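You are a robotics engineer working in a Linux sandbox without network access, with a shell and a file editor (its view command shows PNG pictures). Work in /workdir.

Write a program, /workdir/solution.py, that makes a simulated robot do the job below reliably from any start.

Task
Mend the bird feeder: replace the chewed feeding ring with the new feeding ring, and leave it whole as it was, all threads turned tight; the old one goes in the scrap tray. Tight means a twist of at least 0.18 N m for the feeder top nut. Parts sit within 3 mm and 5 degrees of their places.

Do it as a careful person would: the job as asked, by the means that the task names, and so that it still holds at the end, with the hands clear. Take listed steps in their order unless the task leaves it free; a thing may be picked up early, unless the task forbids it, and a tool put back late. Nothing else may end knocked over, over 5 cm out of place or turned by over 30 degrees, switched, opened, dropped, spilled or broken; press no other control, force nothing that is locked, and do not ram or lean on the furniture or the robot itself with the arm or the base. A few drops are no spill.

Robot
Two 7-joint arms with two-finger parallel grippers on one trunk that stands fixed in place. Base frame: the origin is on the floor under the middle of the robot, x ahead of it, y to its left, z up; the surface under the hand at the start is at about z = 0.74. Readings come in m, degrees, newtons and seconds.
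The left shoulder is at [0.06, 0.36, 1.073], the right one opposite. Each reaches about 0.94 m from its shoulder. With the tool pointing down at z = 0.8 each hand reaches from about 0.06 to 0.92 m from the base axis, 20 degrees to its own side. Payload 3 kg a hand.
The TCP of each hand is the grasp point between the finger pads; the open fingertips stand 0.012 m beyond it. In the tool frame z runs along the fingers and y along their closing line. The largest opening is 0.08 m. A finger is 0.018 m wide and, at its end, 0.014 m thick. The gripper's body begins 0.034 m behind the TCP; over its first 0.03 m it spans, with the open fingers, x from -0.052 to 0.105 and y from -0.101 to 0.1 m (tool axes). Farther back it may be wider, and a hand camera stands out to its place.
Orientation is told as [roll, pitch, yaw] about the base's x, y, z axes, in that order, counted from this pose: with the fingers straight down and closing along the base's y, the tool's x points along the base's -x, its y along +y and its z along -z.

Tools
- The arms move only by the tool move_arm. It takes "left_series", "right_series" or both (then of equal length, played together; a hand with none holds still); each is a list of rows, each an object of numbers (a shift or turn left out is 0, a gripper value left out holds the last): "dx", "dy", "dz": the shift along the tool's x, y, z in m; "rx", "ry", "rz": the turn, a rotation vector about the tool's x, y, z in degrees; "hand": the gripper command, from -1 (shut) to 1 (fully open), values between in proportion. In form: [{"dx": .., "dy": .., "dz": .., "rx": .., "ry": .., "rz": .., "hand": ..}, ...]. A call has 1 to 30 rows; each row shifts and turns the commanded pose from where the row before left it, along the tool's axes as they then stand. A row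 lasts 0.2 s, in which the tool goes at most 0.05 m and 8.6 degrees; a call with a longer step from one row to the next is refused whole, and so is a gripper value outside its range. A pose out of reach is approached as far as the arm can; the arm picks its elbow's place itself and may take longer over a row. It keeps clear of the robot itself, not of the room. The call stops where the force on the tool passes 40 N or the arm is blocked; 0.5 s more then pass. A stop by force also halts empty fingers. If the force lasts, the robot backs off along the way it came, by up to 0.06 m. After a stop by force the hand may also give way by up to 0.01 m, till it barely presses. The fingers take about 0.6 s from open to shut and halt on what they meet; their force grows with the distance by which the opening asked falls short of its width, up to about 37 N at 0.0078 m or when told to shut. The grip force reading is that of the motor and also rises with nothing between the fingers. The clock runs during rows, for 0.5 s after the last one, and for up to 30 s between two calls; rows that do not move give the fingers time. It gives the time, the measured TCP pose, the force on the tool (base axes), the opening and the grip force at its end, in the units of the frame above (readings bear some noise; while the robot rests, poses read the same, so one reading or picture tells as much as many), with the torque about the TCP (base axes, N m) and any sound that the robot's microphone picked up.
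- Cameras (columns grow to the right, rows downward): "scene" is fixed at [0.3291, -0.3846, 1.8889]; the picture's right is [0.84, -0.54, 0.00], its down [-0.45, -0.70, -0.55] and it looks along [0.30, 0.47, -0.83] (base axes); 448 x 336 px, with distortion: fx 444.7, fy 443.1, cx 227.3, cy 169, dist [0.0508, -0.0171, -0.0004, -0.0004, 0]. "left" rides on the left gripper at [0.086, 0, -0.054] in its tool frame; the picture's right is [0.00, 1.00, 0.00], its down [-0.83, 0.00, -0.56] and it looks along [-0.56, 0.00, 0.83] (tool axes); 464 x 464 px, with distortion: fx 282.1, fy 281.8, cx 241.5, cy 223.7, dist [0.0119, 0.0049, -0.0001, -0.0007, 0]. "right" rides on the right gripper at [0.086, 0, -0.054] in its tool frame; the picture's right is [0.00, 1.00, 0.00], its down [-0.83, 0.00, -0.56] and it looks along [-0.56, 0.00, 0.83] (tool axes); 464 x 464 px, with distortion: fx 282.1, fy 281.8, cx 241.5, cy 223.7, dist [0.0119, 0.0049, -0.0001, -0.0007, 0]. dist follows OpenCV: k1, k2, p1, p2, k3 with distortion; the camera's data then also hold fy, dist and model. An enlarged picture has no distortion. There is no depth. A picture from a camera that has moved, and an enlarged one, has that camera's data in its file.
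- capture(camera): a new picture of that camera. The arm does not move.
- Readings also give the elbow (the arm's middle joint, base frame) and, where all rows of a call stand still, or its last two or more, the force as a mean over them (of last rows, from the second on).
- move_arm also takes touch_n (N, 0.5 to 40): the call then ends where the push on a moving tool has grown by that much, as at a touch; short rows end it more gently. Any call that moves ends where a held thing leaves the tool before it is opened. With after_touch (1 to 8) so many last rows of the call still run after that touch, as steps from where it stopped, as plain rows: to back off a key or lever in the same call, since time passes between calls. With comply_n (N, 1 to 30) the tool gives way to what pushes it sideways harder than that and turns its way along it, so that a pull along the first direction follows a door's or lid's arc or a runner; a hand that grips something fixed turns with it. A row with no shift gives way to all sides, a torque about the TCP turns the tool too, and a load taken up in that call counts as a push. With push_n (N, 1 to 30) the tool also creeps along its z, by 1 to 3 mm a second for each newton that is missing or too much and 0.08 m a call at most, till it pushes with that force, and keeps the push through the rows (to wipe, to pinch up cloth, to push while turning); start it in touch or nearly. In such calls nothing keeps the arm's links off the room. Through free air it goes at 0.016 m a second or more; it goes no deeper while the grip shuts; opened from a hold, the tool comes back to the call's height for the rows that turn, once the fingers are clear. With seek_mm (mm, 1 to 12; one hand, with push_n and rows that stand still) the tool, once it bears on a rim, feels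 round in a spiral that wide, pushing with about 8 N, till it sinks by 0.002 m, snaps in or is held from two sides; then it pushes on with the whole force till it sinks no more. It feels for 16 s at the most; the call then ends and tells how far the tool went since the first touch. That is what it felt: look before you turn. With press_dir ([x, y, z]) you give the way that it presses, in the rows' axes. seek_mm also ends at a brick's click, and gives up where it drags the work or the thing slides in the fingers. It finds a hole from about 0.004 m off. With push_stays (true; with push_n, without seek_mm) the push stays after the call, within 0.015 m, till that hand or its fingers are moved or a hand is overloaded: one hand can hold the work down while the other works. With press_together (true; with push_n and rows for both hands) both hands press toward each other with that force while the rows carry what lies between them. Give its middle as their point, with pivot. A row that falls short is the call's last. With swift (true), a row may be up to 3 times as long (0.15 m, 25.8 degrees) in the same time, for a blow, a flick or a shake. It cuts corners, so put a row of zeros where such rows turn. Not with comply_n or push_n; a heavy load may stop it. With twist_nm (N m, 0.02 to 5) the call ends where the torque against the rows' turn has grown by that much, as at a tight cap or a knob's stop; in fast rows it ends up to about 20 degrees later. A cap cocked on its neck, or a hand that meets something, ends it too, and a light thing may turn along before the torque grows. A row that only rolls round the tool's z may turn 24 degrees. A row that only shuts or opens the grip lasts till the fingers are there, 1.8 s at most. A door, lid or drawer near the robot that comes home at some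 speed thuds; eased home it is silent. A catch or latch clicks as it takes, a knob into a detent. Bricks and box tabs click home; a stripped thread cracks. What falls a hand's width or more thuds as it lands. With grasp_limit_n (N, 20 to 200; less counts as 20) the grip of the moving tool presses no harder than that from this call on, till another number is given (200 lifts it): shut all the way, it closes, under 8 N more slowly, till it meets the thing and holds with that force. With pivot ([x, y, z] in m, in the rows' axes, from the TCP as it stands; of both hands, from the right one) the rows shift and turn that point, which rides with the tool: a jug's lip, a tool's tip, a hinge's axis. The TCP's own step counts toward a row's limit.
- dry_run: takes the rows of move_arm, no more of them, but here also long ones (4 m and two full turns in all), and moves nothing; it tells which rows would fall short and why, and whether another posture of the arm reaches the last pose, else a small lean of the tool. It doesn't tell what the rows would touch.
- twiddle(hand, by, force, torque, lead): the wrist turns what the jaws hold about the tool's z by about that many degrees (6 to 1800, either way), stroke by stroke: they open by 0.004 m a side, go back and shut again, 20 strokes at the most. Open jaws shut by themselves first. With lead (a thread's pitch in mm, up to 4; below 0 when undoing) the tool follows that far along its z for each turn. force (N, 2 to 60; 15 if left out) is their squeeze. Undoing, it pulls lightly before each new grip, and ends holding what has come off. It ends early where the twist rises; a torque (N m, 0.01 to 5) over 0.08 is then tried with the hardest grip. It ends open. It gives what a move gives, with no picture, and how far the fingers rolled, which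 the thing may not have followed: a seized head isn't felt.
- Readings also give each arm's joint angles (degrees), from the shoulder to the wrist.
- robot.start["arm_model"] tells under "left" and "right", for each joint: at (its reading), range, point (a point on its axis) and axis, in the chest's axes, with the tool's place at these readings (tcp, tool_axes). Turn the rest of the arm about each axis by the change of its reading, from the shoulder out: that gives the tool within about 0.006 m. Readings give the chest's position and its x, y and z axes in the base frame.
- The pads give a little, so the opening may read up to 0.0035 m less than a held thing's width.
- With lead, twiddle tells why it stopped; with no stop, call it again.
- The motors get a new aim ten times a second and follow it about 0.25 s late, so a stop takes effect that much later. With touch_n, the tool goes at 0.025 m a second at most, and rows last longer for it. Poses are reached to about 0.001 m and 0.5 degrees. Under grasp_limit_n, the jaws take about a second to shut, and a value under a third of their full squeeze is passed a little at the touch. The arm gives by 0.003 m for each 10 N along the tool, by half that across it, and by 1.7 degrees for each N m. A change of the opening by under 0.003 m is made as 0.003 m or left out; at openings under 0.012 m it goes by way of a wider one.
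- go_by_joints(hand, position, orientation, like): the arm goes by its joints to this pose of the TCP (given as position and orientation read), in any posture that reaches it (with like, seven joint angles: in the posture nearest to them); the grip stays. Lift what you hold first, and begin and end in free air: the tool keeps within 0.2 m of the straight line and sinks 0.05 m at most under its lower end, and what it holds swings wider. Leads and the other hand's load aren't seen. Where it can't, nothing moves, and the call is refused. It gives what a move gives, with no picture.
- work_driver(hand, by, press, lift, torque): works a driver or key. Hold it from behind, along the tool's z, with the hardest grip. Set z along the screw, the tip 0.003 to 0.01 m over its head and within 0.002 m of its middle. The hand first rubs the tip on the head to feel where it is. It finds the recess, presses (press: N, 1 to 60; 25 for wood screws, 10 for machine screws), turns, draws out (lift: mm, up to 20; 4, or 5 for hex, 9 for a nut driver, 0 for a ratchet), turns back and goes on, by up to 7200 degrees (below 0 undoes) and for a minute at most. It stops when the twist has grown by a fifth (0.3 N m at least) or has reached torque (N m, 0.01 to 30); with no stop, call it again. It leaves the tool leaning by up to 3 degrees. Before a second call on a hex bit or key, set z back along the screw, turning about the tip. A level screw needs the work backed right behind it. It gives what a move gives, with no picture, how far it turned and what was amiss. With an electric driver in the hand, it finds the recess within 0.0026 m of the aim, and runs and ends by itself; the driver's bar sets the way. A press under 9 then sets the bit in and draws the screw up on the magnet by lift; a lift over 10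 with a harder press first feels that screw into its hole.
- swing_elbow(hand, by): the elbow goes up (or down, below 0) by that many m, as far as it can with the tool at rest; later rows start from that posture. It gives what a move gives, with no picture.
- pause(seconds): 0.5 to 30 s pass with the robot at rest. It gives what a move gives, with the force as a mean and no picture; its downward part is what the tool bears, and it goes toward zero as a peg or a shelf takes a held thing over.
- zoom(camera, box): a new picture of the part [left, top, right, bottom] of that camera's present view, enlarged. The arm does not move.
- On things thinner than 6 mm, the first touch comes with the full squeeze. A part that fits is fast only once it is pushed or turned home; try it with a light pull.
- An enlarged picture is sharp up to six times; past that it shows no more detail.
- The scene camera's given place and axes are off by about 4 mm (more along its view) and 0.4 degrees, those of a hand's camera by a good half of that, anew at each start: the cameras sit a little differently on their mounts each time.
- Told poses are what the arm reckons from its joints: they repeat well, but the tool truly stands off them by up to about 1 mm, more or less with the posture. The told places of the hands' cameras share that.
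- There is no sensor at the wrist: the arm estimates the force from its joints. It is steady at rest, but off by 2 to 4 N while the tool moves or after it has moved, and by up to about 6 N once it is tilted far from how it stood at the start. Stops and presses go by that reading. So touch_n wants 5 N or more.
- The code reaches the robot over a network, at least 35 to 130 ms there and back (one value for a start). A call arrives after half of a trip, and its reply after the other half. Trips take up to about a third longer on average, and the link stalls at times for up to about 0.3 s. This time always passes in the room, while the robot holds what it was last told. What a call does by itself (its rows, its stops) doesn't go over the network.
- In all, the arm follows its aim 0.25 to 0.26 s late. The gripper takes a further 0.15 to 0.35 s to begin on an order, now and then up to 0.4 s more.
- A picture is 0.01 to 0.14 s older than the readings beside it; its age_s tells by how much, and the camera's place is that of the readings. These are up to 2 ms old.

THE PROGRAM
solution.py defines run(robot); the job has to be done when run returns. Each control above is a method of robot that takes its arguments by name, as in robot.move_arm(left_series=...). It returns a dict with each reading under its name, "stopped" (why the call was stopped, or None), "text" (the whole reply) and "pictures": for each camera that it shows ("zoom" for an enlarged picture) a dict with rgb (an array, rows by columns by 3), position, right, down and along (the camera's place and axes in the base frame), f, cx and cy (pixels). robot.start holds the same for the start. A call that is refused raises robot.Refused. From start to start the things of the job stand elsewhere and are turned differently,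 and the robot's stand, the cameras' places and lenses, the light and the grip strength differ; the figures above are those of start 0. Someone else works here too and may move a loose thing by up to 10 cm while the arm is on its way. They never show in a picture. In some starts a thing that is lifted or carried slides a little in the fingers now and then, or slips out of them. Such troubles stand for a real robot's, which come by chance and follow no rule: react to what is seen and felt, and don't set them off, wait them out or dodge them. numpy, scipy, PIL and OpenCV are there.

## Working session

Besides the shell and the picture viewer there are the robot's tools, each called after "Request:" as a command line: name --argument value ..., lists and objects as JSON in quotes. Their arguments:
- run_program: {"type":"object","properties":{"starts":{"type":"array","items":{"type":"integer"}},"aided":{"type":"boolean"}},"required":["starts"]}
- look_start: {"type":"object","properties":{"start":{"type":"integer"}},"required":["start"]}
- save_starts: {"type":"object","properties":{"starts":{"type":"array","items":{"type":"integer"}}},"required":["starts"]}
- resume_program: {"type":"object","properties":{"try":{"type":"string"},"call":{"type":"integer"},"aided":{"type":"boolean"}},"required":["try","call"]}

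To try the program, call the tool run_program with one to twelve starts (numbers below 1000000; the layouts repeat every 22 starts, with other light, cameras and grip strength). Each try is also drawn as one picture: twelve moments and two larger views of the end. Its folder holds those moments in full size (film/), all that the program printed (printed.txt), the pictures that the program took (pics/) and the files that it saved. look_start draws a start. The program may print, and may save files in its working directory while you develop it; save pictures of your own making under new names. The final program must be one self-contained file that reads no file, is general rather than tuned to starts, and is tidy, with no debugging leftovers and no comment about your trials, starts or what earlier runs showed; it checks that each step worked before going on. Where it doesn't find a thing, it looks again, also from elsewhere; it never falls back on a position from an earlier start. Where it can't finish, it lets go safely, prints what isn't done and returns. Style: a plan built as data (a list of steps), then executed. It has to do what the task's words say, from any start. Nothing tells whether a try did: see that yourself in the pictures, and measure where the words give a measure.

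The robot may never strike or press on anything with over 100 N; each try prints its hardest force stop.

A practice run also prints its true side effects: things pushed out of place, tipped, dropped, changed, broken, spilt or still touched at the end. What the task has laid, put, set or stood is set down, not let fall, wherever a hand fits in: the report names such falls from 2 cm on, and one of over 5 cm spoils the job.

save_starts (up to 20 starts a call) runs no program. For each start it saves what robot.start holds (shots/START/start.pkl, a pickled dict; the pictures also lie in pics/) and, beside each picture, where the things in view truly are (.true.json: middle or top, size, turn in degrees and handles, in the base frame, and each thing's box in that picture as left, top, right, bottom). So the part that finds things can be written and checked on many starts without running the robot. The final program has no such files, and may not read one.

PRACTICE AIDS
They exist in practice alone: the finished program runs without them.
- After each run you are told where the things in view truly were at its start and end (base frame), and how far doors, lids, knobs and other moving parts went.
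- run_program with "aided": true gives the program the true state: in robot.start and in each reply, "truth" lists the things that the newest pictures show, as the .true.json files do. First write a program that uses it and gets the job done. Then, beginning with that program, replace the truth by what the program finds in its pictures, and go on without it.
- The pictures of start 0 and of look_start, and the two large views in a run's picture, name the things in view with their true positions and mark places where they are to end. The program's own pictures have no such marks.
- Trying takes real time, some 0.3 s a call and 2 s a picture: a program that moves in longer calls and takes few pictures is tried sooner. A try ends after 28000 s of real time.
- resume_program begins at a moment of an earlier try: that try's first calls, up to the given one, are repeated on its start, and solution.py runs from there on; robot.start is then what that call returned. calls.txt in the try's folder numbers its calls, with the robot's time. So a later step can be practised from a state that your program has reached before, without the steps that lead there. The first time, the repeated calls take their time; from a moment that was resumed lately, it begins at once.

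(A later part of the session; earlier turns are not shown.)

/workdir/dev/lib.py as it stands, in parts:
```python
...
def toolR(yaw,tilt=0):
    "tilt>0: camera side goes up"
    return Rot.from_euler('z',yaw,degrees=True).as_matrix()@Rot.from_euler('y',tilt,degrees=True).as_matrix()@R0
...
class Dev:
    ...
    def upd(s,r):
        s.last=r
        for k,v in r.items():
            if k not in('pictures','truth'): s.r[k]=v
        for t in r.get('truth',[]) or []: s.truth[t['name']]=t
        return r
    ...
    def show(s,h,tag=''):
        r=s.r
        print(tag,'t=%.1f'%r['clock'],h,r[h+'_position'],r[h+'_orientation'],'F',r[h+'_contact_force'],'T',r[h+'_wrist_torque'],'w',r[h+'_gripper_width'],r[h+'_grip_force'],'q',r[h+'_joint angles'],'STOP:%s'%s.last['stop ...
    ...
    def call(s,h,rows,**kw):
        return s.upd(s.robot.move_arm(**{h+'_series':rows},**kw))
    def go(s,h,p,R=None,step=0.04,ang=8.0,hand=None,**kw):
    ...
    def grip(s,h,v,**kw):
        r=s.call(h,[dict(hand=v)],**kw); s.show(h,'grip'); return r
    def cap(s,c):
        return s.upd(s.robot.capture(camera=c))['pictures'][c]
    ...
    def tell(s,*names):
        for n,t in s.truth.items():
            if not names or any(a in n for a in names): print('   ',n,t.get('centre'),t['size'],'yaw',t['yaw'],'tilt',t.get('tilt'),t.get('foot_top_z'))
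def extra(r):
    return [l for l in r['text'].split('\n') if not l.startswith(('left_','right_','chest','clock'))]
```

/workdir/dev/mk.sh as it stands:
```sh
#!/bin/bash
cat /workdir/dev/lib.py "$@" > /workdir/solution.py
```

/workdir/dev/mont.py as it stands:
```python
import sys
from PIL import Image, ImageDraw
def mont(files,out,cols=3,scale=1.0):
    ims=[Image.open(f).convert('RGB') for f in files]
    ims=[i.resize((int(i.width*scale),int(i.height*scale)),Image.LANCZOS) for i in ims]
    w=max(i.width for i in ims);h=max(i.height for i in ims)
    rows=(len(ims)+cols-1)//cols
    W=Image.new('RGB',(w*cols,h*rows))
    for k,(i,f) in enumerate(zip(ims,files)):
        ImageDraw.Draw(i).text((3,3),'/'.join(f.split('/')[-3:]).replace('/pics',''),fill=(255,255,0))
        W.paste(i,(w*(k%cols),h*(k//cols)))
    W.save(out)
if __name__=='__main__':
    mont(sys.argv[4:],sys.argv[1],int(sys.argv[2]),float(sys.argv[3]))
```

```bash
cd /workdir; R=$(ls -d runs/* | tail -1); grep -E 'STOP|^  ' $R/printed.txt | cut -c1-150; python3 dev/mont.py dev/m.png 4 1 $(ls $R/pics/*.png | tail -n 12)
```

```text
    new feeding ring [0.661, 0.087, 0.766] [0.055, 0.055, 0.036] yaw -99.0 tilt 0 [0.748, 0.784]
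    seed tube [0.661, 0.087, 0.836] [0.047, 0.047, 0.08] yaw -46.0 tilt 0 [0.796, 0.876]
go [0.6607 0.0871 0.835 ] t=378.3 left [0.6616, 0.0871, 0.8528] [-0.2, 65.1, 99.8] F [2.0, 0.8, -1.6] T [-0.46, -0.18, -0.31] w 0.0476 40.7 q [32.8, 3
    seed tube [0.662, 0.086, 0.824] [0.047, 0.047, 0.08] yaw -46.0 tilt 0 [0.784, 0.864]
    seed tube [0.655, 0.087, 0.82] [0.047, 0.047, 0.08] yaw -47.0 tilt 10 [0.774, 0.865]
    bird feeder dish [0.661, 0.087, 0.821] [0.166, 0.17, 0.161] yaw -46.0 tilt 0 [0.74, 0.901]
    tube collar [0.661, 0.086, 0.919] [0.051, 0.054, 0.018] yaw -44.0 tilt 0 [0.91, 0.928]
go [0.661  0.0868 0.861 ] t=399.1 left [0.6618, 0.0868, 0.8715] [0.2, -0.4, -0.3] F [-0.1, 0.0, -0.3] T [-0.07, -0.01, 0.1] w 0.0523 41.0 q [46.6, 36.
    bird feeder dish [0.661, 0.087, 0.821] [0.166, 0.17, 0.161] yaw -46.0 tilt 0 [0.74, 0.901]
    tube collar [0.662, 0.087, 0.859] [0.051, 0.054, 0.018] yaw -45.0 tilt 0 [0.85, 0.868]
    tube collar [0.662, 0.087, 0.859] [0.051, 0.054, 0.018] yaw -45.0 tilt 0 [0.85, 0.868]
    bird feeder dish [0.661, 0.087, 0.821] [0.166, 0.17, 0.161] yaw -46.0 tilt 0 [0.74, 0.901]
    feeder roof [0.661, 0.086, 0.922] [0.137, 0.137, 0.044] yaw -45.0 tilt 0 [0.9, 0.945]
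go [0.6605 0.0868 0.8745] t=417.9 left [0.6604, 0.0858, 0.8901] [0.0, 0.1, 0.1] F [0.1, 0.3, -0.9] T [-0.15, -0.08, -0.02] w 0.0238 40.7 q [47.4, 34.5
    bird feeder dish [0.661, 0.087, 0.821] [0.166, 0.17, 0.161] yaw -46.0 tilt 0 [0.74, 0.901]
    feeder roof [0.661, 0.086, 0.868] [0.137, 0.137, 0.044] yaw -45.0 tilt 0 [0.846, 0.89]
    feeder roof [0.661, 0.086, 0.868] [0.137, 0.137, 0.044] yaw -45.0 tilt 0 [0.846, 0.89]
    bird feeder dish [0.661, 0.087, 0.821] [0.166, 0.17, 0.161] yaw -46.0 tilt 0 [0.74, 0.901]
    feeder top nut [0.661, 0.087, 0.962] [0.028, 0.028, 0.024] yaw 18.0 tilt 0 [0.95, 0.974]
go [0.6612 0.0868 0.895 ] t=435.7 left [0.6614, 0.087, 0.9124] [0.0, 0.1, -0.4] F [0.5, -0.3, 0.2] T [-0.09, 0.15, 0.02] w 0.0257 41.0 q [48.0, 32.6, 
    bird feeder dish [0.661, 0.087, 0.821] [0.166, 0.17, 0.161] yaw -46.0 tilt 0 [0.74, 0.901]
    feeder top nut [0.661, 0.087, 0.909] [0.028, 0.028, 0.024] yaw 17.0 tilt 0 [0.897, 0.921]
```

View /workdir/dev/m.png

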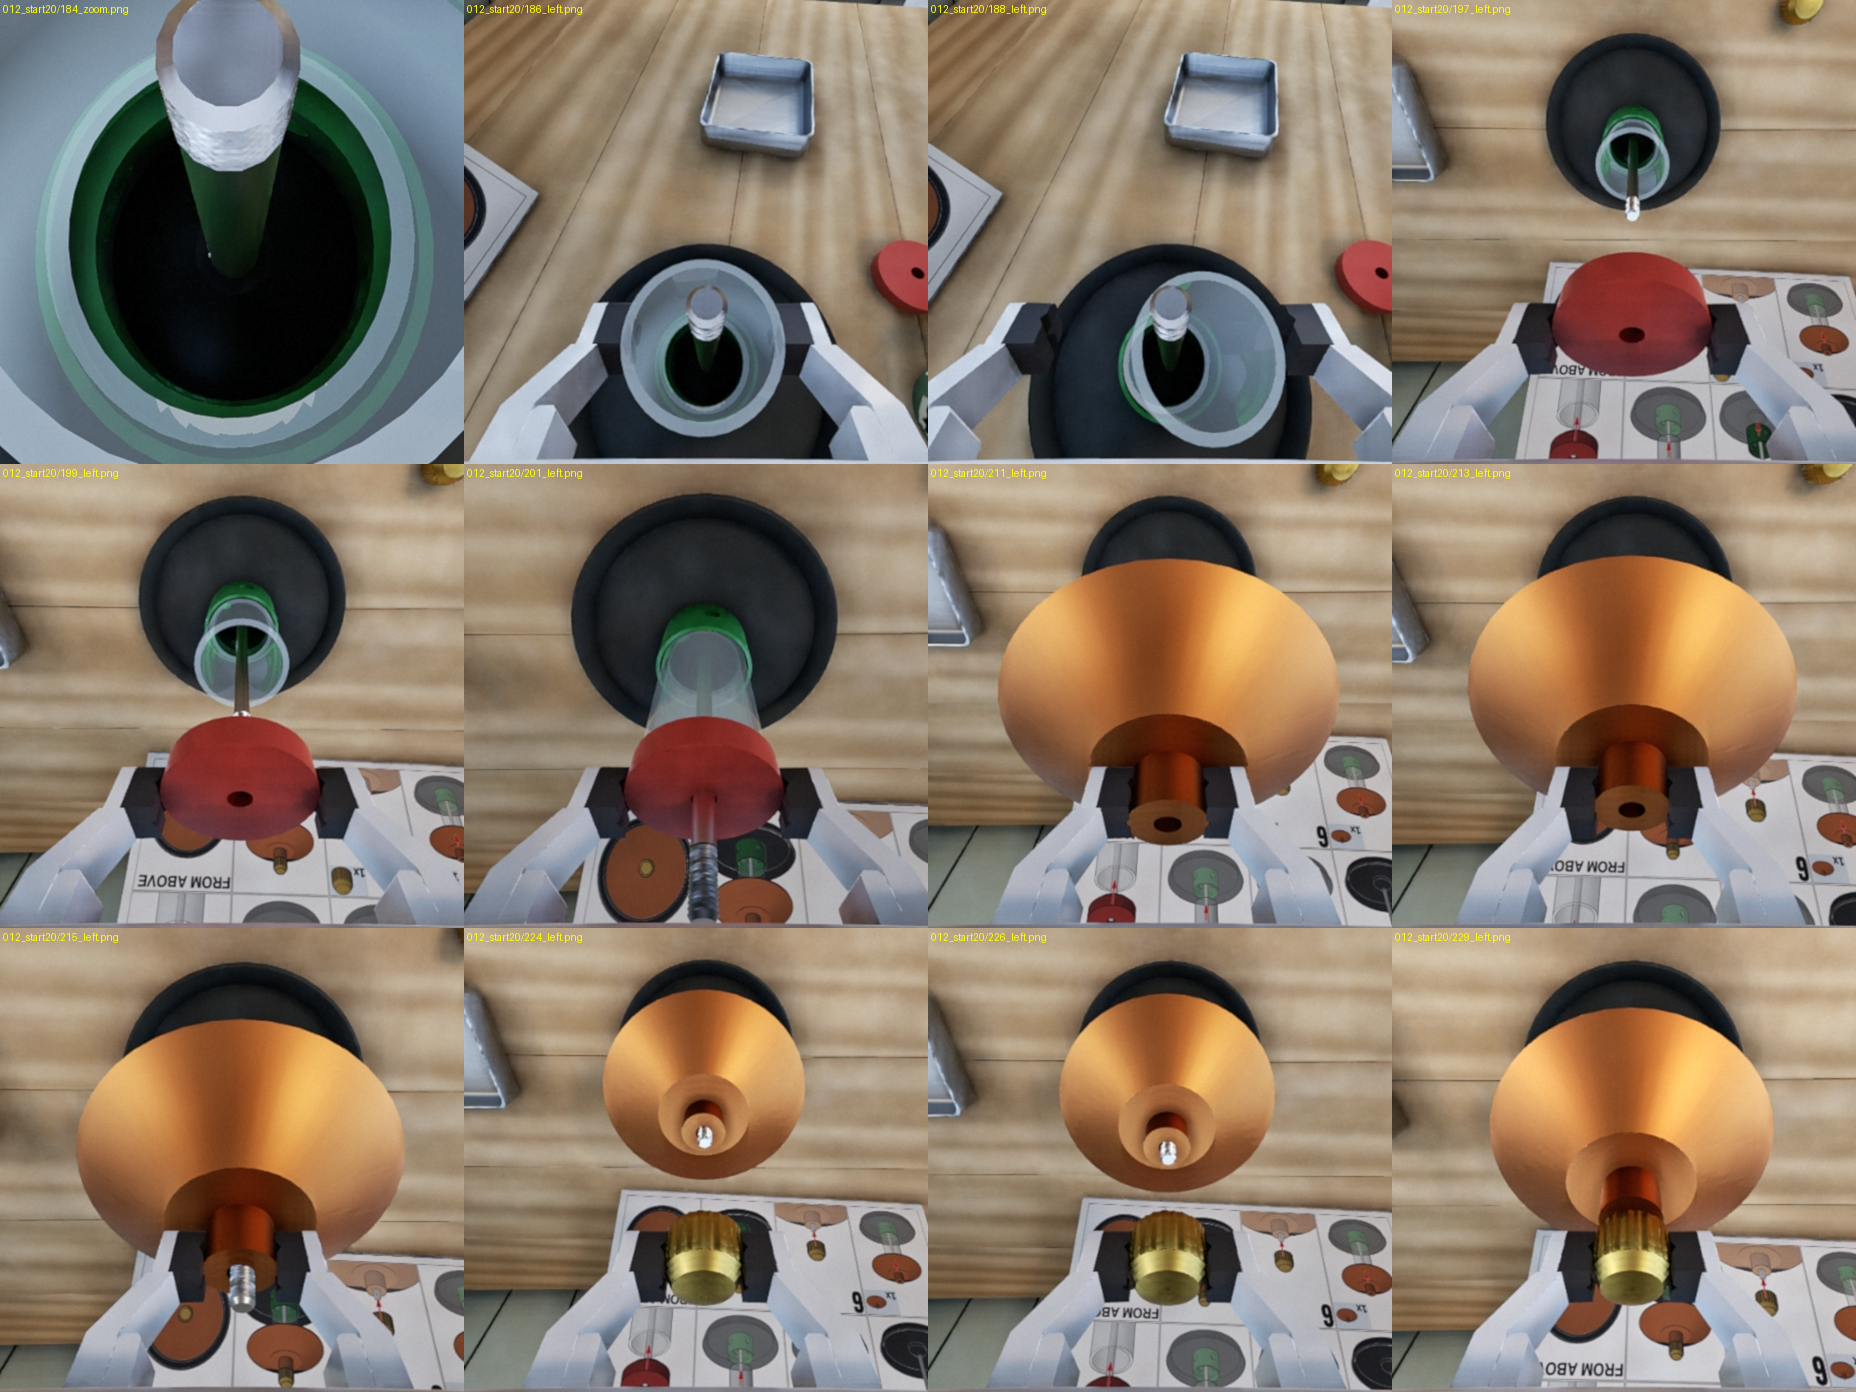

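```bash
cd /workdir; cat > dev/e10.py <<'EOF'
def run(robot):
    d=Dev(robot); h='left'
    d.cap(h)
    c=np.array([0.661,0.0868,0]); Z=lambda z:np.array([0,0,z])
    def turn(deg,step=20,dz=0,**kw):
        n=int(np.ceil(abs(deg)/step))
        r=d.call(h,[dict(rz=deg/n,dz=dz/n) for i in range(n)],**kw); d.show(h,'turn %d'%deg); print('  ',extra(r)); return r
    turn(180,push_n=5,twist_nm=0.3); d.cap(h); d.tell('nut','dish')
    for i in range(8):
        d.grip(h,0.0); turn(-270,24)
        d.go(h,[*c[:2],d.truth['feeder top nut']['centre'][2]+0.003],toolR(90))
        d.grip(h,-1)
        r=turn(270,push_n=5,twist_nm=0.3); d.cap(h); d.tell('nut','dish')
        if r['stopped']: break
EOF
dev/mk.sh dev/e10.py; tail -1 runs/012_start20/calls.txt
```

```text
203 435.8 s capture
```

Request:
resume_program --try "runs/012_start20" --call 203 --aided true

```text
start 20: the program ran to its end; ended at 503 s after 39 calls; force stops 1, the hardest at 40 N; side effects: feeder nut is still touched; picture: runs/013_start20/film.png
truly, at the start (base frame, m): bird feeder dish middle [0.665, 0.083, 0.821], turned -114.0 degrees; new feeding ring middle [0.775, 0.295, 0.758], turned -99.0 degrees; seed tube middle [0.665, 0.083, 0.816], turned -114.0 degrees; feeder roof middle [0.665, 0.083, 0.868], turned -114.0 degrees; feeder top nut middle [0.665, 0.083, 0.902], turned -114.0 degrees; chewed feeding ring middle [0.665, 0.083, 0.766], turned -114.0 degrees; feeder scrap top [0.65, -0.18, 0.744], turned -90.0 degrees; scrap tray middle [0.65, -0.18, 0.755], turned -90.0 degrees; bird feeder leaflet middle [0.945, 0.178, 0.873], turned -93.0 degrees
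truly, at the end (base frame, m): bird feeder dish middle [0.661, 0.087, 0.821], turned -46.0 degrees; new feeding ring middle [0.661, 0.086, 0.766], turned -100.0 degrees; seed tube middle [0.661, 0.085, 0.816], turned -44.0 degrees; feeder roof middle [0.661, 0.086, 0.868], turned -45.0 degrees; feeder top nut middle [0.661, 0.087, 0.904], turned -170.0 degrees; chewed feeding ring middle [0.5, 0.088, 0.758], turned -71.0 degrees; feeder scrap top [0.65, -0.18, 0.744], turned -90.0 degrees; bird feeder leaflet middle [0.945, 0.178, 0.873], turned -93.0 degrees; scrap tray middle [0.65, -0.18, 0.755], turned -90.0 degrees
0.04] w 0.0406 0.0 q [42.3, 31.8, -20.1, 101.2, 13.7, 49.1, 105.6] 
   ["left joints allow a turn about the tool's z of: [350.0, -30.0]", 'stops so far: 1, the hardest at 40 N']
go [0.661  0.0868 0.908 ] t=489.8 left [0.6614, 0.0867, 0.9084] [0.1, 0.3, 89.8] F [-0.3, -0.2, -0.5] T [-0.22, 0.04, -0.11] w 0.0406 0.1 q [42.1, 31.6, -20.0, 100.9, 13.9, 49.9, 105.6] 
grip t=490.9 left [0.6613, 0.0867, 0.9084] [0.2, 0.3, 89.8] F [-1.2, -0.2, 0.1] T [-0.27, 0.13, -0.02] w 0.0254 40.9 q [42.0, 31.6, -19.9, 100.8, 13.9, 50.0, 105.6] 
turn 270 t=494.7 left [0.6612, 0.0864, 0.9074] [0.0, 0.0, 179.6] F [-2.7, -0.2, 4.1] T [-0.07, -0.05, 0.02] w 0.0254 41.4 q [-0.5, 33.5, 28.4, 100.7, -19.8, 50.8, -143.8] 
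   ["left joints allow a turn about the tool's z of: [80.0, -300.0]", 'stops so far: 1, the hardest at 40 N']
    bird feeder dish [0.661, 0.087, 0.821] [0.166, 0.17, 0.161] yaw -46.0 tilt 0 [0.74, 0.901]
    feeder top nut [0.661, 0.087, 0.904] [0.028, 0.028, 0.024] yaw -70.0 tilt 0 [0.893, 0.916]
grip t=495.9 left [0.6612, 0.0866, 0.9054] [0.0, 0.1, 179.9] F [0.4, -0.1, -0.5] T [-0.19, 0.05, -0.07] w 0.0406 0.0 q [-0.4, 33.6, 28.2, 100.7, -19.9, 50.6, -143.5] 
turn -270 t=498.9 left [0.6612, 0.0866, 0.9052] [-0.1, 0.1, 90.0] F [-0.6, 1.4, -0.3] T [-0.2, -0.16, -0.15] w 0.0406 0.0 q [39.5, 31.3, -16.9, 101.2, 11.6, 49.1, 107.2] 
   ["left joints allow a turn about the tool's z of: [350.0, -30.0]", 'stops so far: 1, the hardest at 40 N']
go [0.661  0.0868 0.907 ] t=499.6 left [0.6608, 0.0873, 0.9073] [0.2, -0.3, 89.8] F [0.6, 0.2, -0.7] T [-0.09, 0.03, -0.09] w 0.0406 0.0 q [39.6, 31.2, -17.1, 101.0, 11.2, 49.8, 107.4] 
grip t=500.8 left [0.6613, 0.0868, 0.9069] [0.2, -0.3, 89.8] F [0.6, -0.5, -0.3] T [-0.02, -0.16, -0.21] w 0.0254 41.1 q [39.6, 31.3, -17.0, 100.9, 11.2, 49.8, 107.4] 
turn 270 t=503.4 left [0.6613, 0.0864, 0.9065] [0.1, 0.1, -10.8] F [-1.0, 0.6, 0.0] T [0.02, -0.12, 0.09] w 0.0254 41.1 q [23.7, 30.1, 0.9, 101.1, -0.7, 48.9, 14.1] STOP:stopped in row 6 (left hand): the torque grew by the amount asked; the commanded pose is now the measured one
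   ["left joints allow a turn about the tool's z of: [250.0, -130.0]", 'stops so far: 1, the hardest at 40 N', 'stopped in row 6 (left hand): the torque grew by the amount asked; the commanded pose is now the measured one']
    bird feeder dish [0.661, 0.087, 0.821] [0.166, 0.17, 0.161] yaw -46.0 tilt 0 [0.74, 0.901]
    feeder top nut [0.661, 0.087, 0.904] [0.028, 0.028, 0.024] yaw -170.0 tilt 0 [0.892, 0.916]
```

```bash
cd /workdir; R=$(ls -d runs/* | tail -1); grep -E 'turn [12]|STOP|^    ' $R/printed.txt | sed 's/ q \[[^]]*\]//' | cut -c1-250
```

```text
turn 180 t=440.3 left [0.6612, 0.0866, 0.9095] [0.0, -0.2, 179.6] F [-4.1, -0.3, 6.1] T [0.08, 0.07, 0.08] w 0.0254 41.2 
    bird feeder dish [0.661, 0.087, 0.821] [0.166, 0.17, 0.161] yaw -46.0 tilt 0 [0.74, 0.901]
    feeder top nut [0.661, 0.087, 0.909] [0.028, 0.028, 0.024] yaw -160.0 tilt 0 [0.897, 0.921]
turn 270 t=452.4 left [0.6604, 0.0867, 0.9118] [0.1, -0.1, 179.7] F [-4.4, 0.5, 5.3] T [0.01, 0.03, -0.01] w 0.0254 41.2 
    bird feeder dish [0.661, 0.087, 0.821] [0.166, 0.17, 0.161] yaw -46.0 tilt 0 [0.74, 0.902]
    feeder top nut [0.661, 0.087, 0.908] [0.028, 0.028, 0.024] yaw -70.0 tilt 0 [0.896, 0.92]
turn 270 t=463.2 left [0.6605, 0.0866, 0.9112] [-0.1, 0.1, 179.4] F [-2.0, 1.6, 3.6] T [-0.07, 0.06, -0.05] w 0.0254 40.9 
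    bird feeder dish [0.661, 0.087, 0.821] [0.166, 0.17, 0.161] yaw -46.0 tilt 0 [0.74, 0.901]
    feeder top nut [0.661, 0.087, 0.907] [0.028, 0.028, 0.024] yaw 20.0 tilt 0 [0.895, 0.919]
turn 270 t=473.3 left [0.6606, 0.0865, 0.9085] [0.0, 0.1, 179.4] F [-1.9, 1.4, 4.7] T [-0.19, -0.12, 0.06] w 0.0254 40.9 
    bird feeder dish [0.661, 0.087, 0.821] [0.166, 0.17, 0.161] yaw -46.0 tilt 0 [0.74, 0.901]
    feeder top nut [0.661, 0.087, 0.906] [0.028, 0.028, 0.024] yaw 110.0 tilt 0 [0.894, 0.918]
turn 270 t=484.4 left [0.661, 0.0865, 0.9082] [0.0, 0.1, 179.4] F [-1.3, 0.0, 4.8] T [0.09, 0.0, 0.03] w 0.0254 40.7 
    bird feeder dish [0.661, 0.087, 0.821] [0.166, 0.17, 0.161] yaw -46.0 tilt 0 [0.74, 0.901]
    feeder top nut [0.661, 0.087, 0.905] [0.028, 0.028, 0.024] yaw -160.0 tilt 0 [0.893, 0.917]
turn 270 t=494.7 left [0.6612, 0.0864, 0.9074] [0.0, 0.0, 179.6] F [-2.7, -0.2, 4.1] T [-0.07, -0.05, 0.02] w 0.0254 41.4 
    bird feeder dish [0.661, 0.087, 0.821] [0.166, 0.17, 0.161] yaw -46.0 tilt 0 [0.74, 0.901]
    feeder top nut [0.661, 0.087, 0.904] [0.028, 0.028, 0.024] yaw -70.0 tilt 0 [0.893, 0.916]
turn 270 t=503.4 left [0.6613, 0.0864, 0.9065] [0.1, 0.1, -10.8] F [-1.0, 0.6, 0.0] T [0.02, -0.12, 0.09] w 0.0254 41.1 STOP:stopped in row 6 (left hand): the torque grew by the amount asked; the commanded pose is now the measured one
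    bird feeder dish [0.661, 0.087, 0.821] [0.166, 0.17, 0.161] yaw -46.0 tilt 0 [0.74, 0.901]
    feeder top nut [0.661, 0.087, 0.904] [0.028, 0.028, 0.024] yaw -170.0 tilt 0 [0.892, 0.916]
```

```bash
cd /workdir; R=$(ls -d runs/* | tail -1); head -24 $R/printed.txt | cut -c1-330; python3 dev/mont.py dev/m.png 4 1 $(ls $R/pics/*.png | tail -n 8)
```

```text
turn 180 t=440.3 left [0.6612, 0.0866, 0.9095] [0.0, -0.2, 179.6] F [-4.1, -0.3, 6.1] T [0.08, 0.07, 0.08] w 0.0254 41.2 q [16.2, 30.3, 9.2, 100.9, -5.9, 49.5, -152.3] 
   ["left joints allow a turn about the tool's z of: [80.0, -300.0]", 'stops so far: 1, the hardest at 40 N']
    bird feeder dish [0.661, 0.087, 0.821] [0.166, 0.17, 0.161] yaw -46.0 tilt 0 [0.74, 0.901]
    feeder top nut [0.661, 0.087, 0.909] [0.028, 0.028, 0.024] yaw -160.0 tilt 0 [0.897, 0.921]
grip t=442.3 left [0.6612, 0.0866, 0.9095] [0.0, -0.2, 179.6] F [0.2, -1.2, -0.1] T [0.15, 0.04, 0.11] w 0.0406 0.0 q [16.2, 30.2, 9.2, 101.0, -5.9, 49.5, -152.4] 
turn -270 t=445.3 left [0.6624, 0.0875, 0.9061] [0.1, 0.1, 90.3] F [-0.6, 0.1, -0.7] T [-0.09, -0.06, -0.04] w 0.0406 0.0 q [55.7, 36.2, -36.1, 100.0, 26.1, 52.4, 98.9] 
   ["left joints allow a turn about the tool's z of: [350.0, -30.0]", 'stops so far: 1, the hardest at 40 N']
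go [0.661  0.0868 0.912 ] t=446.1 left [0.6608, 0.0874, 0.9124] [0.0, 0.1, 89.8] F [0.1, 0.3, -1.2] T [-0.14, -0.02, -0.1] w 0.0406 0.0 q [56.0, 35.3, -36.3, 100.4, 25.5, 52.8, 98.7] 
grip t=447.2 left [0.6608, 0.0869, 0.9126] [0.0, 0.1, 89.7] F [0.4, 0.7, -1.5] T [-0.18, -0.03, -0.13] w 0.0254 40.8 q [56.0, 35.3, -36.3, 100.3, 25.5, 52.9, 98.7] 
turn 270 t=452.4 left [0.6604, 0.0867, 0.9118] [0.1, -0.1, 179.7] F [-4.4, 0.5, 5.3] T [0.01, 0.03, -0.01] w 0.0254 41.2 q [11.0, 30.5, 15.1, 101.1, -9.8, 49.7, -149.9] 
   ["left joints allow a turn about the tool's z of: [80.0, -300.0]", 'stops so far: 1, the hardest at 40 N']
    bird feeder dish [0.661, 0.087, 0.821] [0.166, 0.17, 0.161] yaw -46.0 tilt 0 [0.74, 0.902]
    feeder top nut [0.661, 0.087, 0.908] [0.028, 0.028, 0.024] yaw -70.0 tilt 0 [0.896, 0.92]
grip t=454.1 left [0.6604, 0.0867, 0.9118] [0.1, -0.1, 179.7] F [0.6, 0.0, -0.8] T [-0.01, -0.02, -0.03] w 0.0406 0.0 q [11.0, 30.4, 15.1, 101.2, -9.8, 49.7, -149.8] 
turn -270 t=457.0 left [0.6615, 0.0873, 0.908] [0.1, 0.1, 90.2] F [-0.5, -0.5, -0.9] T [-0.03, -0.06, 0.03] w 0.0406 0.0 q [51.7, 34.2, -31.2, 100.5, 22.1, 51.5, 101.1] 
   ["left joints allow a turn about the tool's z of: [350.0, -30.0]", 'stops so far: 1, the hardest at 40 N']
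go [0.661  0.0868 0.911 ] t=457.8 left [0.6601, 0.0866, 0.9119] [0.0, 0.2, 89.7] F [0.1, -0.6, -0.7] T [-0.06, -0.05, -0.04] w 0.0406 0.0 q [51.8, 33.6, -31.2, 100.7, 21.7, 51.6, 100.9] 
grip t=458.9 left [0.6603, 0.0866, 0.9122] [0.0, 0.2, 89.7] F [1.9, -0.3, -0.3] T [-0.09, 0.02, -0.06] w 0.0254 40.5 q [51.8, 33.6, -31.2, 100.7, 21.7, 51.7, 100.8] 
turn 270 t=463.2 left [0.6605, 0.0866, 0.9112] [-0.1, 0.1, 179.4] F [-2.0, 1.6, 3.6] T [-0.07, 0.06, -0.05] w 0.0254 40.9 q [7.6, 31.0, 19.1, 101.1, -12.9, 49.9, -148.2] 
   ["left joints allow a turn about the tool's z of: [80.0, -300.0]", 'stops so far: 1, the hardest at 40 N']
    bird feeder dish [0.661, 0.087, 0.821] [0.166, 0.17, 0.161] yaw -46.0 tilt 0 [0.74, 0.901]
    feeder top nut [0.661, 0.087, 0.907] [0.028, 0.028, 0.024] yaw 20.0 tilt 0 [0.895, 0.919]
grip t=464.8 left [0.6605, 0.0866, 0.9111] [0.0, 0.1, 179.4] F [-0.1, -0.3, -2.0] T [-0.05, 0.0, -0.07] w 0.0406 0.0 q [7.5, 31.0, 19.1, 101.2, -12.8, 49.9, -148.2] 
turn -270 t=467.8 left [0.6605, 0.0869, 0.9085] [-0.1, 0.0, 89.7] F [-0.1, -0.3, -0.8] T [-0.11, -0.09, -0.1] w 0.0406 0.0 q [47.4, 32.6, -25.9, 101.1, 17.8, 50.3, 103.3] 
```

View /workdir/dev/m.png

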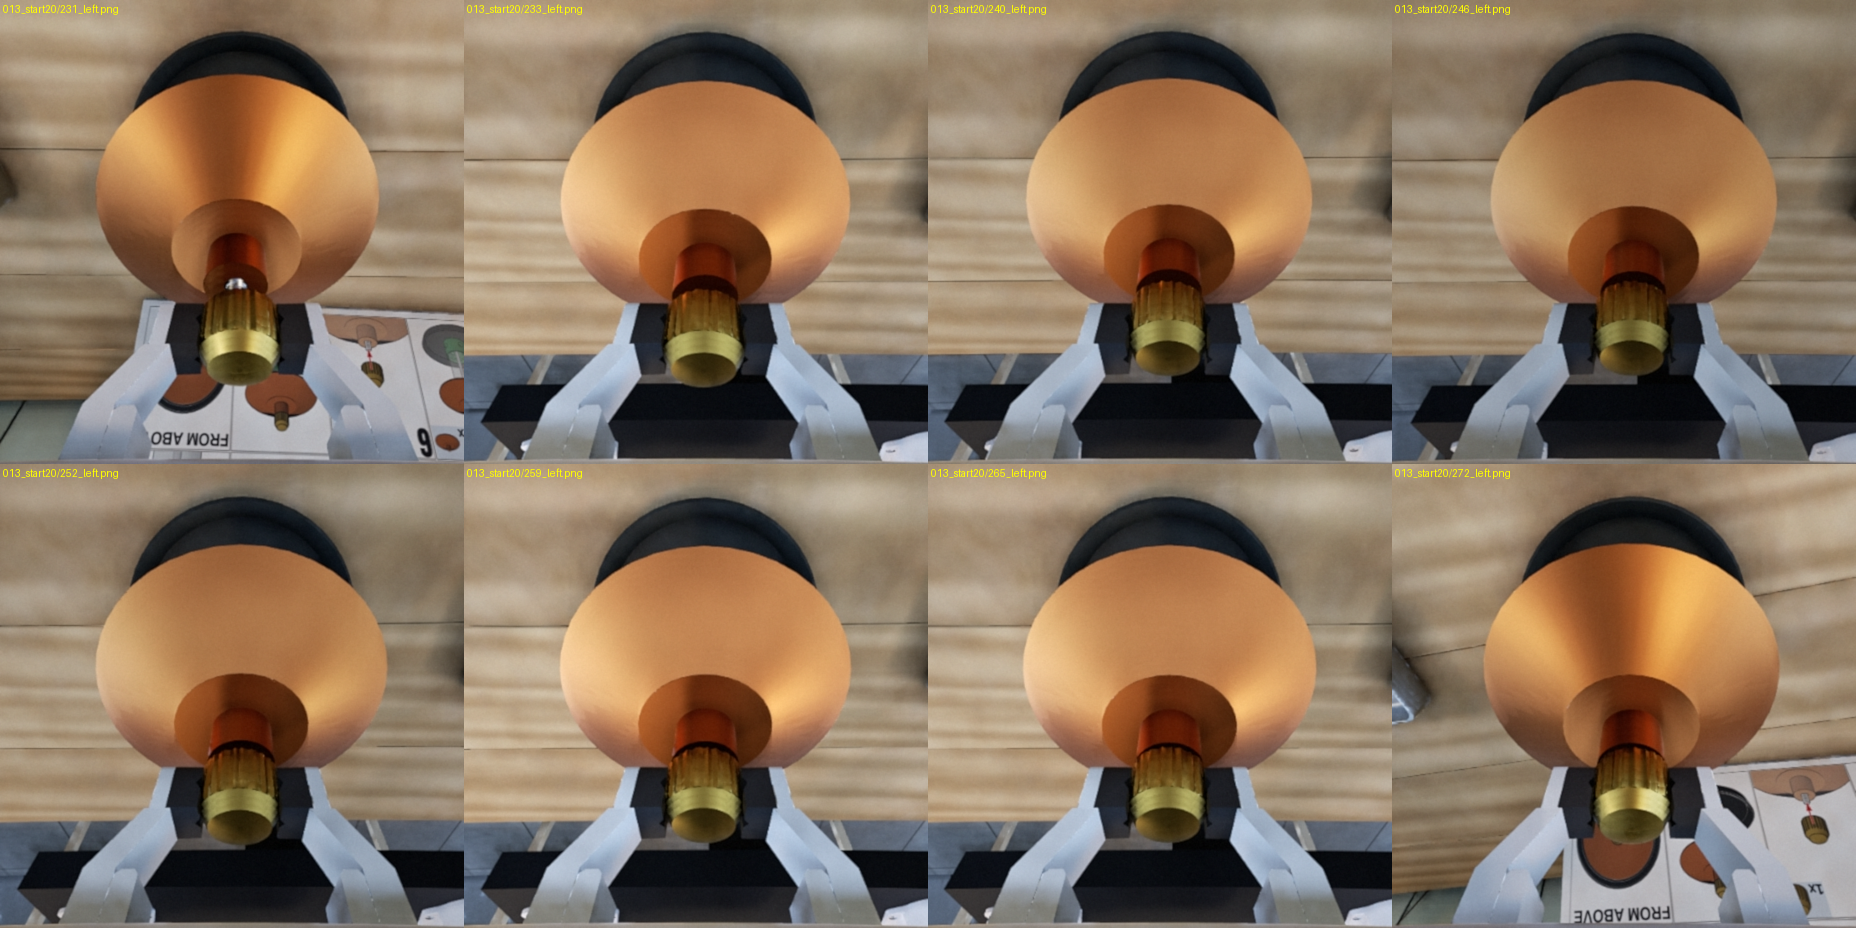

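```bash
cd /workdir; cat > dev/e11.py <<'EOF'
def run(robot):
    d=Dev(robot); h='left'
    c=np.array([0.661,0.0868,0]); Z=lambda z:np.array([0,0,z])
    def turn(deg,step=20,dz=0,**kw):
        n=int(np.ceil(abs(deg)/step))
        r=d.call(h,[dict(rz=deg/n,dz=dz/n) for i in range(n)],**kw)
        print('turn',deg,r[h+'_position'],r[h+'_orientation'],'F',r[h+'_contact_force'],'T',r[h+'_wrist_torque'],r[h+'_gripper_width'],[e for e in extra(r) if 'allow' not in e and 'so far' not in e]); return r
    def tr():
        d.cap(h); t=d.truth; print('    nut',t['feeder top nut']['yaw'],t['feeder top nut']['centre'],'dish',t['bird feeder dish']['yaw'],'roof',t['feeder roof']['yaw'])
    turn(170,push_n=5); tr()
    for i in range(3):
        d.grip(h,0.0); turn(-270,24)
        d.go(h,[*c[:2],0.906],toolR(90))
        d.grip(h,-1)
        if i==0:
            turn(270,push_n=5); tr(); continue
        d.call(h,[dict(dz=0.003)])
        for k in range(18):
            r=turn(15,7.5)
            if k%3==2: tr()
        
EOF
dev/mk.sh dev/e11.py; tail -1 runs/013_start20/calls.txt
```

```text
242 503.4 s capture
```

Request:
resume_program --try "runs/013_start20" --call 242 --aided true

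```text
start 20: the program ran to its end; ended at 567 s after 66 calls; force stops 0; side effects: feeder nut is still touched; picture: runs/014_start20/film.png
truly, at the start (base frame, m): bird feeder dish middle [0.665, 0.083, 0.821], turned -114.0 degrees; new feeding ring middle [0.775, 0.295, 0.758], turned -99.0 degrees; seed tube middle [0.665, 0.083, 0.816], turned -114.0 degrees; feeder roof middle [0.665, 0.083, 0.868], turned -114.0 degrees; feeder top nut middle [0.665, 0.083, 0.902], turned -114.0 degrees; chewed feeding ring middle [0.665, 0.083, 0.766], turned -114.0 degrees; feeder scrap top [0.65, -0.18, 0.744], turned -90.0 degrees; scrap tray middle [0.65, -0.18, 0.755], turned -90.0 degrees; bird feeder leaflet middle [0.945, 0.178, 0.873], turned -93.0 degrees
truly, at the end (base frame, m): bird feeder dish middle [0.658, 0.086, 0.821], turned 79.0 degrees; new feeding ring middle [0.659, 0.086, 0.766], turned 26.0 degrees; seed tube middle [0.659, 0.087, 0.816], turned 81.0 degrees; feeder roof middle [0.659, 0.085, 0.868], turned 80.0 degrees; feeder top nut middle [0.658, 0.086, 0.902], turned -15.0 degrees; chewed feeding ring middle [0.5, 0.088, 0.758], turned -71.0 degrees; feeder scrap top [0.65, -0.18, 0.744], turned -90.0 degrees; bird feeder leaflet middle [0.945, 0.178, 0.873], turned -93.0 degrees; scrap tray middle [0.65, -0.18, 0.755], turned -90.0 degrees
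608, 0.0859, 0.9059] [0.0, 0.0, 89.5] F [-1.1, 0.1, -1.2] T [-0.19, 0.08, -0.15] w 0.0402 0.0 q [35.9, 30.7, -12.8, 101.2, 8.7, 49.0, 108.7] 
grip t=548.1 left [0.6612, 0.0859, 0.9059] [0.0, 0.1, 89.6] F [0.3, 0.9, -1.7] T [-0.29, -0.21, 0.08] w 0.0254 41.0 q [35.9, 30.8, -12.8, 101.2, 8.7, 49.0, 108.8] 
turn 15 [0.6607, 0.0858, 0.9054] [-0.1, -0.1, 75.5] F [-2.5, -0.5, 3.2] T [-0.11, -0.02, 0.32] 0.0265 []
turn 15 [0.6604, 0.086, 0.9049] [-0.2, -0.1, 60.0] F [-0.8, -1.2, 1.8] T [-0.08, -0.12, 0.17] 0.0265 []
turn 15 [0.6599, 0.0854, 0.9047] [0.0, -0.1, 45.3] F [-3.9, 0.2, 2.3] T [-0.17, 0.0, 0.22] 0.0254 []
    nut -157.0 [0.662, 0.087, 0.902] dish -65.0 roof -64.0
turn 15 [0.6611, 0.086, 0.9046] [0.0, -0.1, 30.5] F [-1.8, 0.1, 3.1] T [-0.2, -0.02, 0.41] 0.0254 []
turn 15 [0.661, 0.0865, 0.9047] [-0.1, -0.2, 15.4] F [-0.8, 1.9, 3.4] T [-0.39, 0.16, 0.28] 0.0254 []
turn 15 [0.6607, 0.0861, 0.9047] [0.0, -0.2, 0.5] F [-1.7, 0.8, 3.2] T [-0.1, 0.12, 0.5] 0.0254 []
    nut 160.0 [0.663, 0.086, 0.902] dish -108.0 roof -107.0
turn 15 [0.6616, 0.086, 0.9047] [0.1, -0.2, -14.8] F [-0.4, 0.3, 3.8] T [0.1, 0.1, 0.24] 0.0254 []
turn 15 [0.6613, 0.086, 0.9047] [0.2, 0.0, -29.6] F [-0.1, -0.4, 2.7] T [-0.15, -0.19, 0.34] 0.0254 []
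turn 15 [0.6608, 0.0863, 0.9046] [0.1, -0.1, -44.6] F [-1.0, 0.7, 1.9] T [0.07, -0.11, 0.42] 0.0257 []
    nut 117.0 [0.663, 0.085, 0.902] dish -150.0 roof -149.0
turn 15 [0.6608, 0.0859, 0.9046] [0.1, 0.0, -59.9] F [-1.2, 0.7, 3.7] T [-0.18, -0.06, -0.05] 0.0257 []
turn 15 [0.6609, 0.0865, 0.9046] [0.0, 0.0, -74.6] F [1.7, -0.5, 2.2] T [0.1, 0.14, 0.45] 0.0257 []
turn 15 [0.6606, 0.0861, 0.9046] [0.0, 0.0, -89.7] F [0.4, -0.5, 1.1] T [-0.02, -0.1, 0.32] 0.0257 []
    nut 73.0 [0.661, 0.084, 0.902] dish 166.0 roof 167.0
turn 15 [0.6606, 0.086, 0.9048] [0.0, 0.0, -104.5] F [-1.1, 1.6, 3.2] T [-0.08, 0.2, 0.39] 0.0257 []
turn 15 [0.6606, 0.0856, 0.9048] [0.0, -0.1, -119.5] F [-0.5, -1.1, 2.8] T [0.14, -0.06, 0.54] 0.0257 []
turn 15 [0.6606, 0.0858, 0.9048] [0.0, -0.1, -134.5] F [0.5, -1.1, 1.5] T [0.06, -0.04, 0.42] 0.0257 []
    nut 29.0 [0.659, 0.084, 0.902] dish 123.0 roof 124.0
turn 15 [0.6611, 0.0861, 0.9048] [0.0, -0.1, -149.6] F [1.2, 0.6, 2.2] T [0.04, 0.03, 0.28] 0.0257 []
turn 15 [0.6603, 0.0859, 0.9048] [0.0, -0.1, -164.4] F [0.0, -1.0, 4.0] T [-0.16, -0.1, 0.24] 0.0257 []
turn 15 [0.6605, 0.0859, 0.9048] [0.0, -0.1, -179.3] F [-1.3, -0.5, 1.5] T [-0.05, -0.18, 0.33] 0.0257 []
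    nut -15.0 [0.658, 0.086, 0.902] dish 79.0 roof 80.0
```

```bash
cd /workdir; R=$(ls -d runs/* | tail -1); grep -E '^turn|^    ' $R/printed.txt | cut -c1-200
```

```text
turn 170 [0.6605, 0.0867, 0.9057] [0.0, 0.0, 179.1] F [-3.5, 0.2, 4.8] T [-0.15, -0.03, 0.09] 0.0254 []
    nut 20.0 [0.661, 0.087, 0.904] dish -46.0 roof -45.0
turn -270 [0.661, 0.0864, 0.904] [0.0, 0.0, 89.7] F [-0.2, -0.2, -1.3] T [-0.15, 0.11, 0.0] 0.0406 []
turn 270 [0.661, 0.0867, 0.9049] [0.0, 0.2, 179.9] F [-1.8, -0.5, 5.4] T [-0.04, 0.01, 0.02] 0.0254 []
    nut 111.0 [0.661, 0.087, 0.903] dish -46.0 roof -45.0
turn -270 [0.6616, 0.0869, 0.902] [0.0, -0.1, 90.0] F [-0.3, 0.1, -0.8] T [-0.15, -0.05, -0.02] 0.0406 []
turn 15 [0.6609, 0.0871, 0.9058] [0.0, 0.0, 74.7] F [-2.8, 0.5, 4.8] T [0.05, -0.17, 0.03] 0.0254 []
turn 15 [0.6611, 0.0871, 0.9057] [-0.1, 0.0, 59.6] F [-2.2, 1.2, 4.3] T [-0.21, 0.04, 0.05] 0.0254 []
turn 15 [0.6613, 0.087, 0.9058] [-0.1, 0.0, 44.9] F [-0.3, 1.6, 4.3] T [-0.1, 0.04, -0.12] 0.0254 []
    nut 66.0 [0.661, 0.087, 0.902] dish -46.0 roof -45.0
turn 15 [0.6614, 0.0869, 0.9057] [-0.1, 0.0, 29.6] F [0.0, 1.7, 4.4] T [-0.14, 0.03, 0.07] 0.0254 []
turn 15 [0.6614, 0.0867, 0.9057] [-0.1, 0.0, 14.8] F [0.0, 0.5, 2.3] T [-0.11, 0.04, -0.17] 0.0254 []
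turn 15 [0.6614, 0.0866, 0.9056] [-0.1, 0.0, -0.3] F [0.5, -1.2, 2.5] T [-0.11, 0.02, -0.11] 0.0254 []
    nut 21.0 [0.661, 0.087, 0.902] dish -46.0 roof -45.0
turn 15 [0.6614, 0.0865, 0.9057] [-0.1, 0.0, -15.3] F [1.0, -1.2, 2.5] T [-0.09, -0.05, 0.02] 0.0254 []
turn 15 [0.6614, 0.0864, 0.9056] [-0.1, 0.0, -30.6] F [0.4, -1.3, 2.3] T [0.05, 0.07, -0.05] 0.0254 []
turn 15 [0.6613, 0.0863, 0.9055] [0.0, 0.0, -45.2] F [1.0, -1.7, 2.1] T [-0.08, 0.13, -0.05] 0.0254 []
    nut -24.0 [0.661, 0.087, 0.902] dish -46.0 roof -45.0
turn 15 [0.6612, 0.0862, 0.9055] [0.0, 0.0, -60.2] F [0.7, -1.6, 2.5] T [-0.12, -0.11, -0.24] 0.0254 []
turn 15 [0.661, 0.0861, 0.9054] [0.1, 0.0, -75.2] F [1.0, -1.2, 2.8] T [-0.14, -0.01, -0.03] 0.0254 []
turn 15 [0.6611, 0.0858, 0.9052] [0.1, 0.0, -90.3] F [1.1, -1.5, 2.3] T [-0.07, -0.11, -0.08] 0.0254 []
    nut -69.0 [0.661, 0.087, 0.902] dish -46.0 roof -45.0
turn 15 [0.661, 0.0858, 0.9051] [0.1, 0.1, -105.6] F [0.8, -2.1, 2.1] T [0.0, -0.16, 0.12] 0.0254 []
turn 15 [0.6608, 0.0859, 0.9051] [0.0, 0.1, -120.1] F [-1.4, -1.1, 3.4] T [-0.06, 0.01, 0.09] 0.0254 []
turn 15 [0.6607, 0.0861, 0.9049] [0.0, 0.1, -135.3] F [-4.2, 0.0, 3.7] T [-0.28, -0.05, 0.15] 0.0254 []
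    nut -115.0 [0.661, 0.087, 0.902] dish -46.0 roof -45.0
turn 15 [0.6606, 0.0862, 0.9048] [0.0, 0.1, -149.7] F [-3.0, -1.3, 2.9] T [0.08, 0.08, 0.24] 0.0254 []
turn 15 [0.6612, 0.0869, 0.9048] [0.0, -0.1, -164.6] F [1.4, -0.1, 3.7] T [0.15, 0.01, 0.42] 0.0254 []
turn 15 [0.6613, 0.0868, 0.9048] [0.1, -0.1, -179.4] F [-0.3, 0.3, 2.6] T [-0.15, -0.08, 0.53] 0.0254 []
    nut -156.0 [0.662, 0.087, 0.902] dish -64.0 roof -63.0
turn -270 [0.6612, 0.0875, 0.9029] [0.0, 0.1, 90.0] F [-0.6, 0.6, -1.9] T [-0.14, 0.01, 0.05] 0.0402 []
turn 15 [0.6607, 0.0858, 0.9054] [-0.1, -0.1, 75.5] F [-2.5, -0.5, 3.2] T [-0.11, -0.02, 0.32] 0.0265 []
turn 15 [0.6604, 0.086, 0.9049] [-0.2, -0.1, 60.0] F [-0.8, -1.2, 1.8] T [-0.08, -0.12, 0.17] 0.0265 []
turn 15 [0.6599, 0.0854, 0.9047] [0.0, -0.1, 45.3] F [-3.9, 0.2, 2.3] T [-0.17, 0.0, 0.22] 0.0254 []
    nut -157.0 [0.662, 0.087, 0.902] dish -65.0 roof -64.0
turn 15 [0.6611, 0.086, 0.9046] [0.0, -0.1, 30.5] F [-1.8, 0.1, 3.1] T [-0.2, -0.02, 0.41] 0.0254 []
turn 15 [0.661, 0.0865, 0.9047] [-0.1, -0.2, 15.4] F [-0.8, 1.9, 3.4] T [-0.39, 0.16, 0.28] 0.0254 []
turn 15 [0.6607, 0.0861, 0.9047] [0.0, -0.2, 0.5] F [-1.7, 0.8, 3.2] T [-0.1, 0.12, 0.5] 0.0254 []
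    nut 160.0 [0.663, 0.086, 0.902] dish -108.0 roof -107.0
turn 15 [0.6616, 0.086, 0.9047] [0.1, -0.2, -14.8] F [-0.4, 0.3, 3.8] T [0.1, 0.1, 0.24] 0.0254 []
turn 15 [0.6613, 0.086, 0.9047] [0.2, 0.0, -29.6] F [-0.1, -0.4, 2.7] T [-0.15, -0.19, 0.34] 0.0254 []
turn 15 [0.6608, 0.0863, 0.9046] [0.1, -0.1, -44.6] F [-1.0, 0.7, 1.9] T [0.07, -0.11, 0.42] 0.0257 []
    nut 117.0 [0.663, 0.085, 0.902] dish -150.0 roof -149.0
turn 15 [0.6608, 0.0859, 0.9046] [0.1, 0.0, -59.9] F [-1.2, 0.7, 3.7] T [-0.18, -0.06, -0.05] 0.0257 []
turn 15 [0.6609, 0.0865, 0.9046] [0.0, 0.0, -74.6] F [1.7, -0.5, 2.2] T [0.1, 0.14, 0.45] 0.0257 []
turn 15 [0.6606, 0.0861, 0.9046] [0.0, 0.0, -89.7] F [0.4, -0.5, 1.1] T [-0.02, -0.1, 0.32] 0.0257 []
    nut 73.0 [0.661, 0.084, 0.902] dish 166.0 roof 167.0
turn 15 [0.6606, 0.086, 0.9048] [0.0, 0.0, -104.5] F [-1.1, 1.6, 3.2] T [-0.08, 0.2, 0.39] 0.0257 []
turn 15 [0.6606, 0.0856, 0.9048] [0.0, -0.1, -119.5] F [-0.5, -1.1, 2.8] T [0.14, -0.06, 0.54] 0.0257 []
turn 15 [0.6606, 0.0858, 0.9048] [0.0, -0.1, -134.5] F [0.5, -1.1, 1.5] T [0.06, -0.04, 0.42] 0.0257 []
    nut 29.0 [0.659, 0.084, 0.902] dish 123.0 roof 124.0
turn 15 [0.6611, 0.0861, 0.9048] [0.0, -0.1, -149.6] F [1.2, 0.6, 2.2] T [0.04, 0.03, 0.28] 0.0257 []
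turn 15 [0.6603, 0.0859, 0.9048] [0.0, -0.1, -164.4] F [0.0, -1.0, 4.0] T [-0.16, -0.1, 0.24] 0.0257 []
turn 15 [0.6605, 0.0859, 0.9048] [0.0, -0.1, -179.3] F [-1.3, -0.5, 1.5] T [-0.05, -0.18, 0.33] 0.0257 []
    nut -15.0 [0.658, 0.086, 0.902] dish 79.0 roof 80.0
```

```bash
cd /workdir; cat > dev/e12.py <<'EOF'
def run(robot):
    d=Dev(robot); h='left'
    c=np.array([0.661,0.0868,0]); Z=lambda z:np.array([0,0,z])
    def turn(deg,step=20,dz=0,**kw):
        n=int(np.ceil(abs(deg)/step))
        r=d.call(h,[dict(rz=deg/n,dz=dz/n) for i in range(n)],**kw)
        T=[r[h+'_wrist_torque'][2]]+[d.upd(robot.pause(seconds=0.5))[h+'_wrist_torque'][2] for i in range(3)]
        print('turn',deg,r[h+'_position'],r[h+'_orientation'],'F',r[h+'_contact_force'],'T',T,r[h+'_gripper_width'],[e for e in extra(r) if 'allow' not in e and 'so far' not in e]); return r
    def tr():
        d.cap(h); t=d.truth; print('    nut',t['feeder top nut']['yaw'],t['feeder top nut']['centre'],'dish',t['bird feeder dish']['yaw'],'roof',t['feeder roof']['yaw'])
    turn(170,push_n=5); tr()
    for i in range(2):
        d.grip(h,0.0); turn(-270,24)
        d.go(h,[*c[:2],0.906],toolR(90))
        d.grip(h,-1)
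        if i==0:
            turn(270,push_n=5); turn(0.1); continue
        turn(120,push_n=5)
        turn(30,push_n=15); tr()
        for k in range(12):
            r=turn(10,5)
            if k>4: tr()
    d.grip(h,0.0); d.go(h,c+Z(0.96),toolR(180)); d.go(h,c+Z(0.96),toolR(-90)); d.go(h,c+Z(0.96),toolR(0))
    for ax in ('dx','dy','dz'):
        for s in [0.0003]*4+[-0.0003]*4+[0,0]:
            r=d.call(h,[{ax:s}]); print('step',ax,s,r[h+'_position'],r[h+'_orientation'])
    for k in range(8):
        r=d.call(h,[{'dz':0.002}]*3); print('down',r[h+'_position'],r[h+'_orientation'])
        r=d.call(h,[{'dz':-0.002}]*3); print('up  ',r[h+'_position'],r[h+'_orientation'])
EOF
dev/mk.sh dev/e12.py
```

```text
(no output)
```

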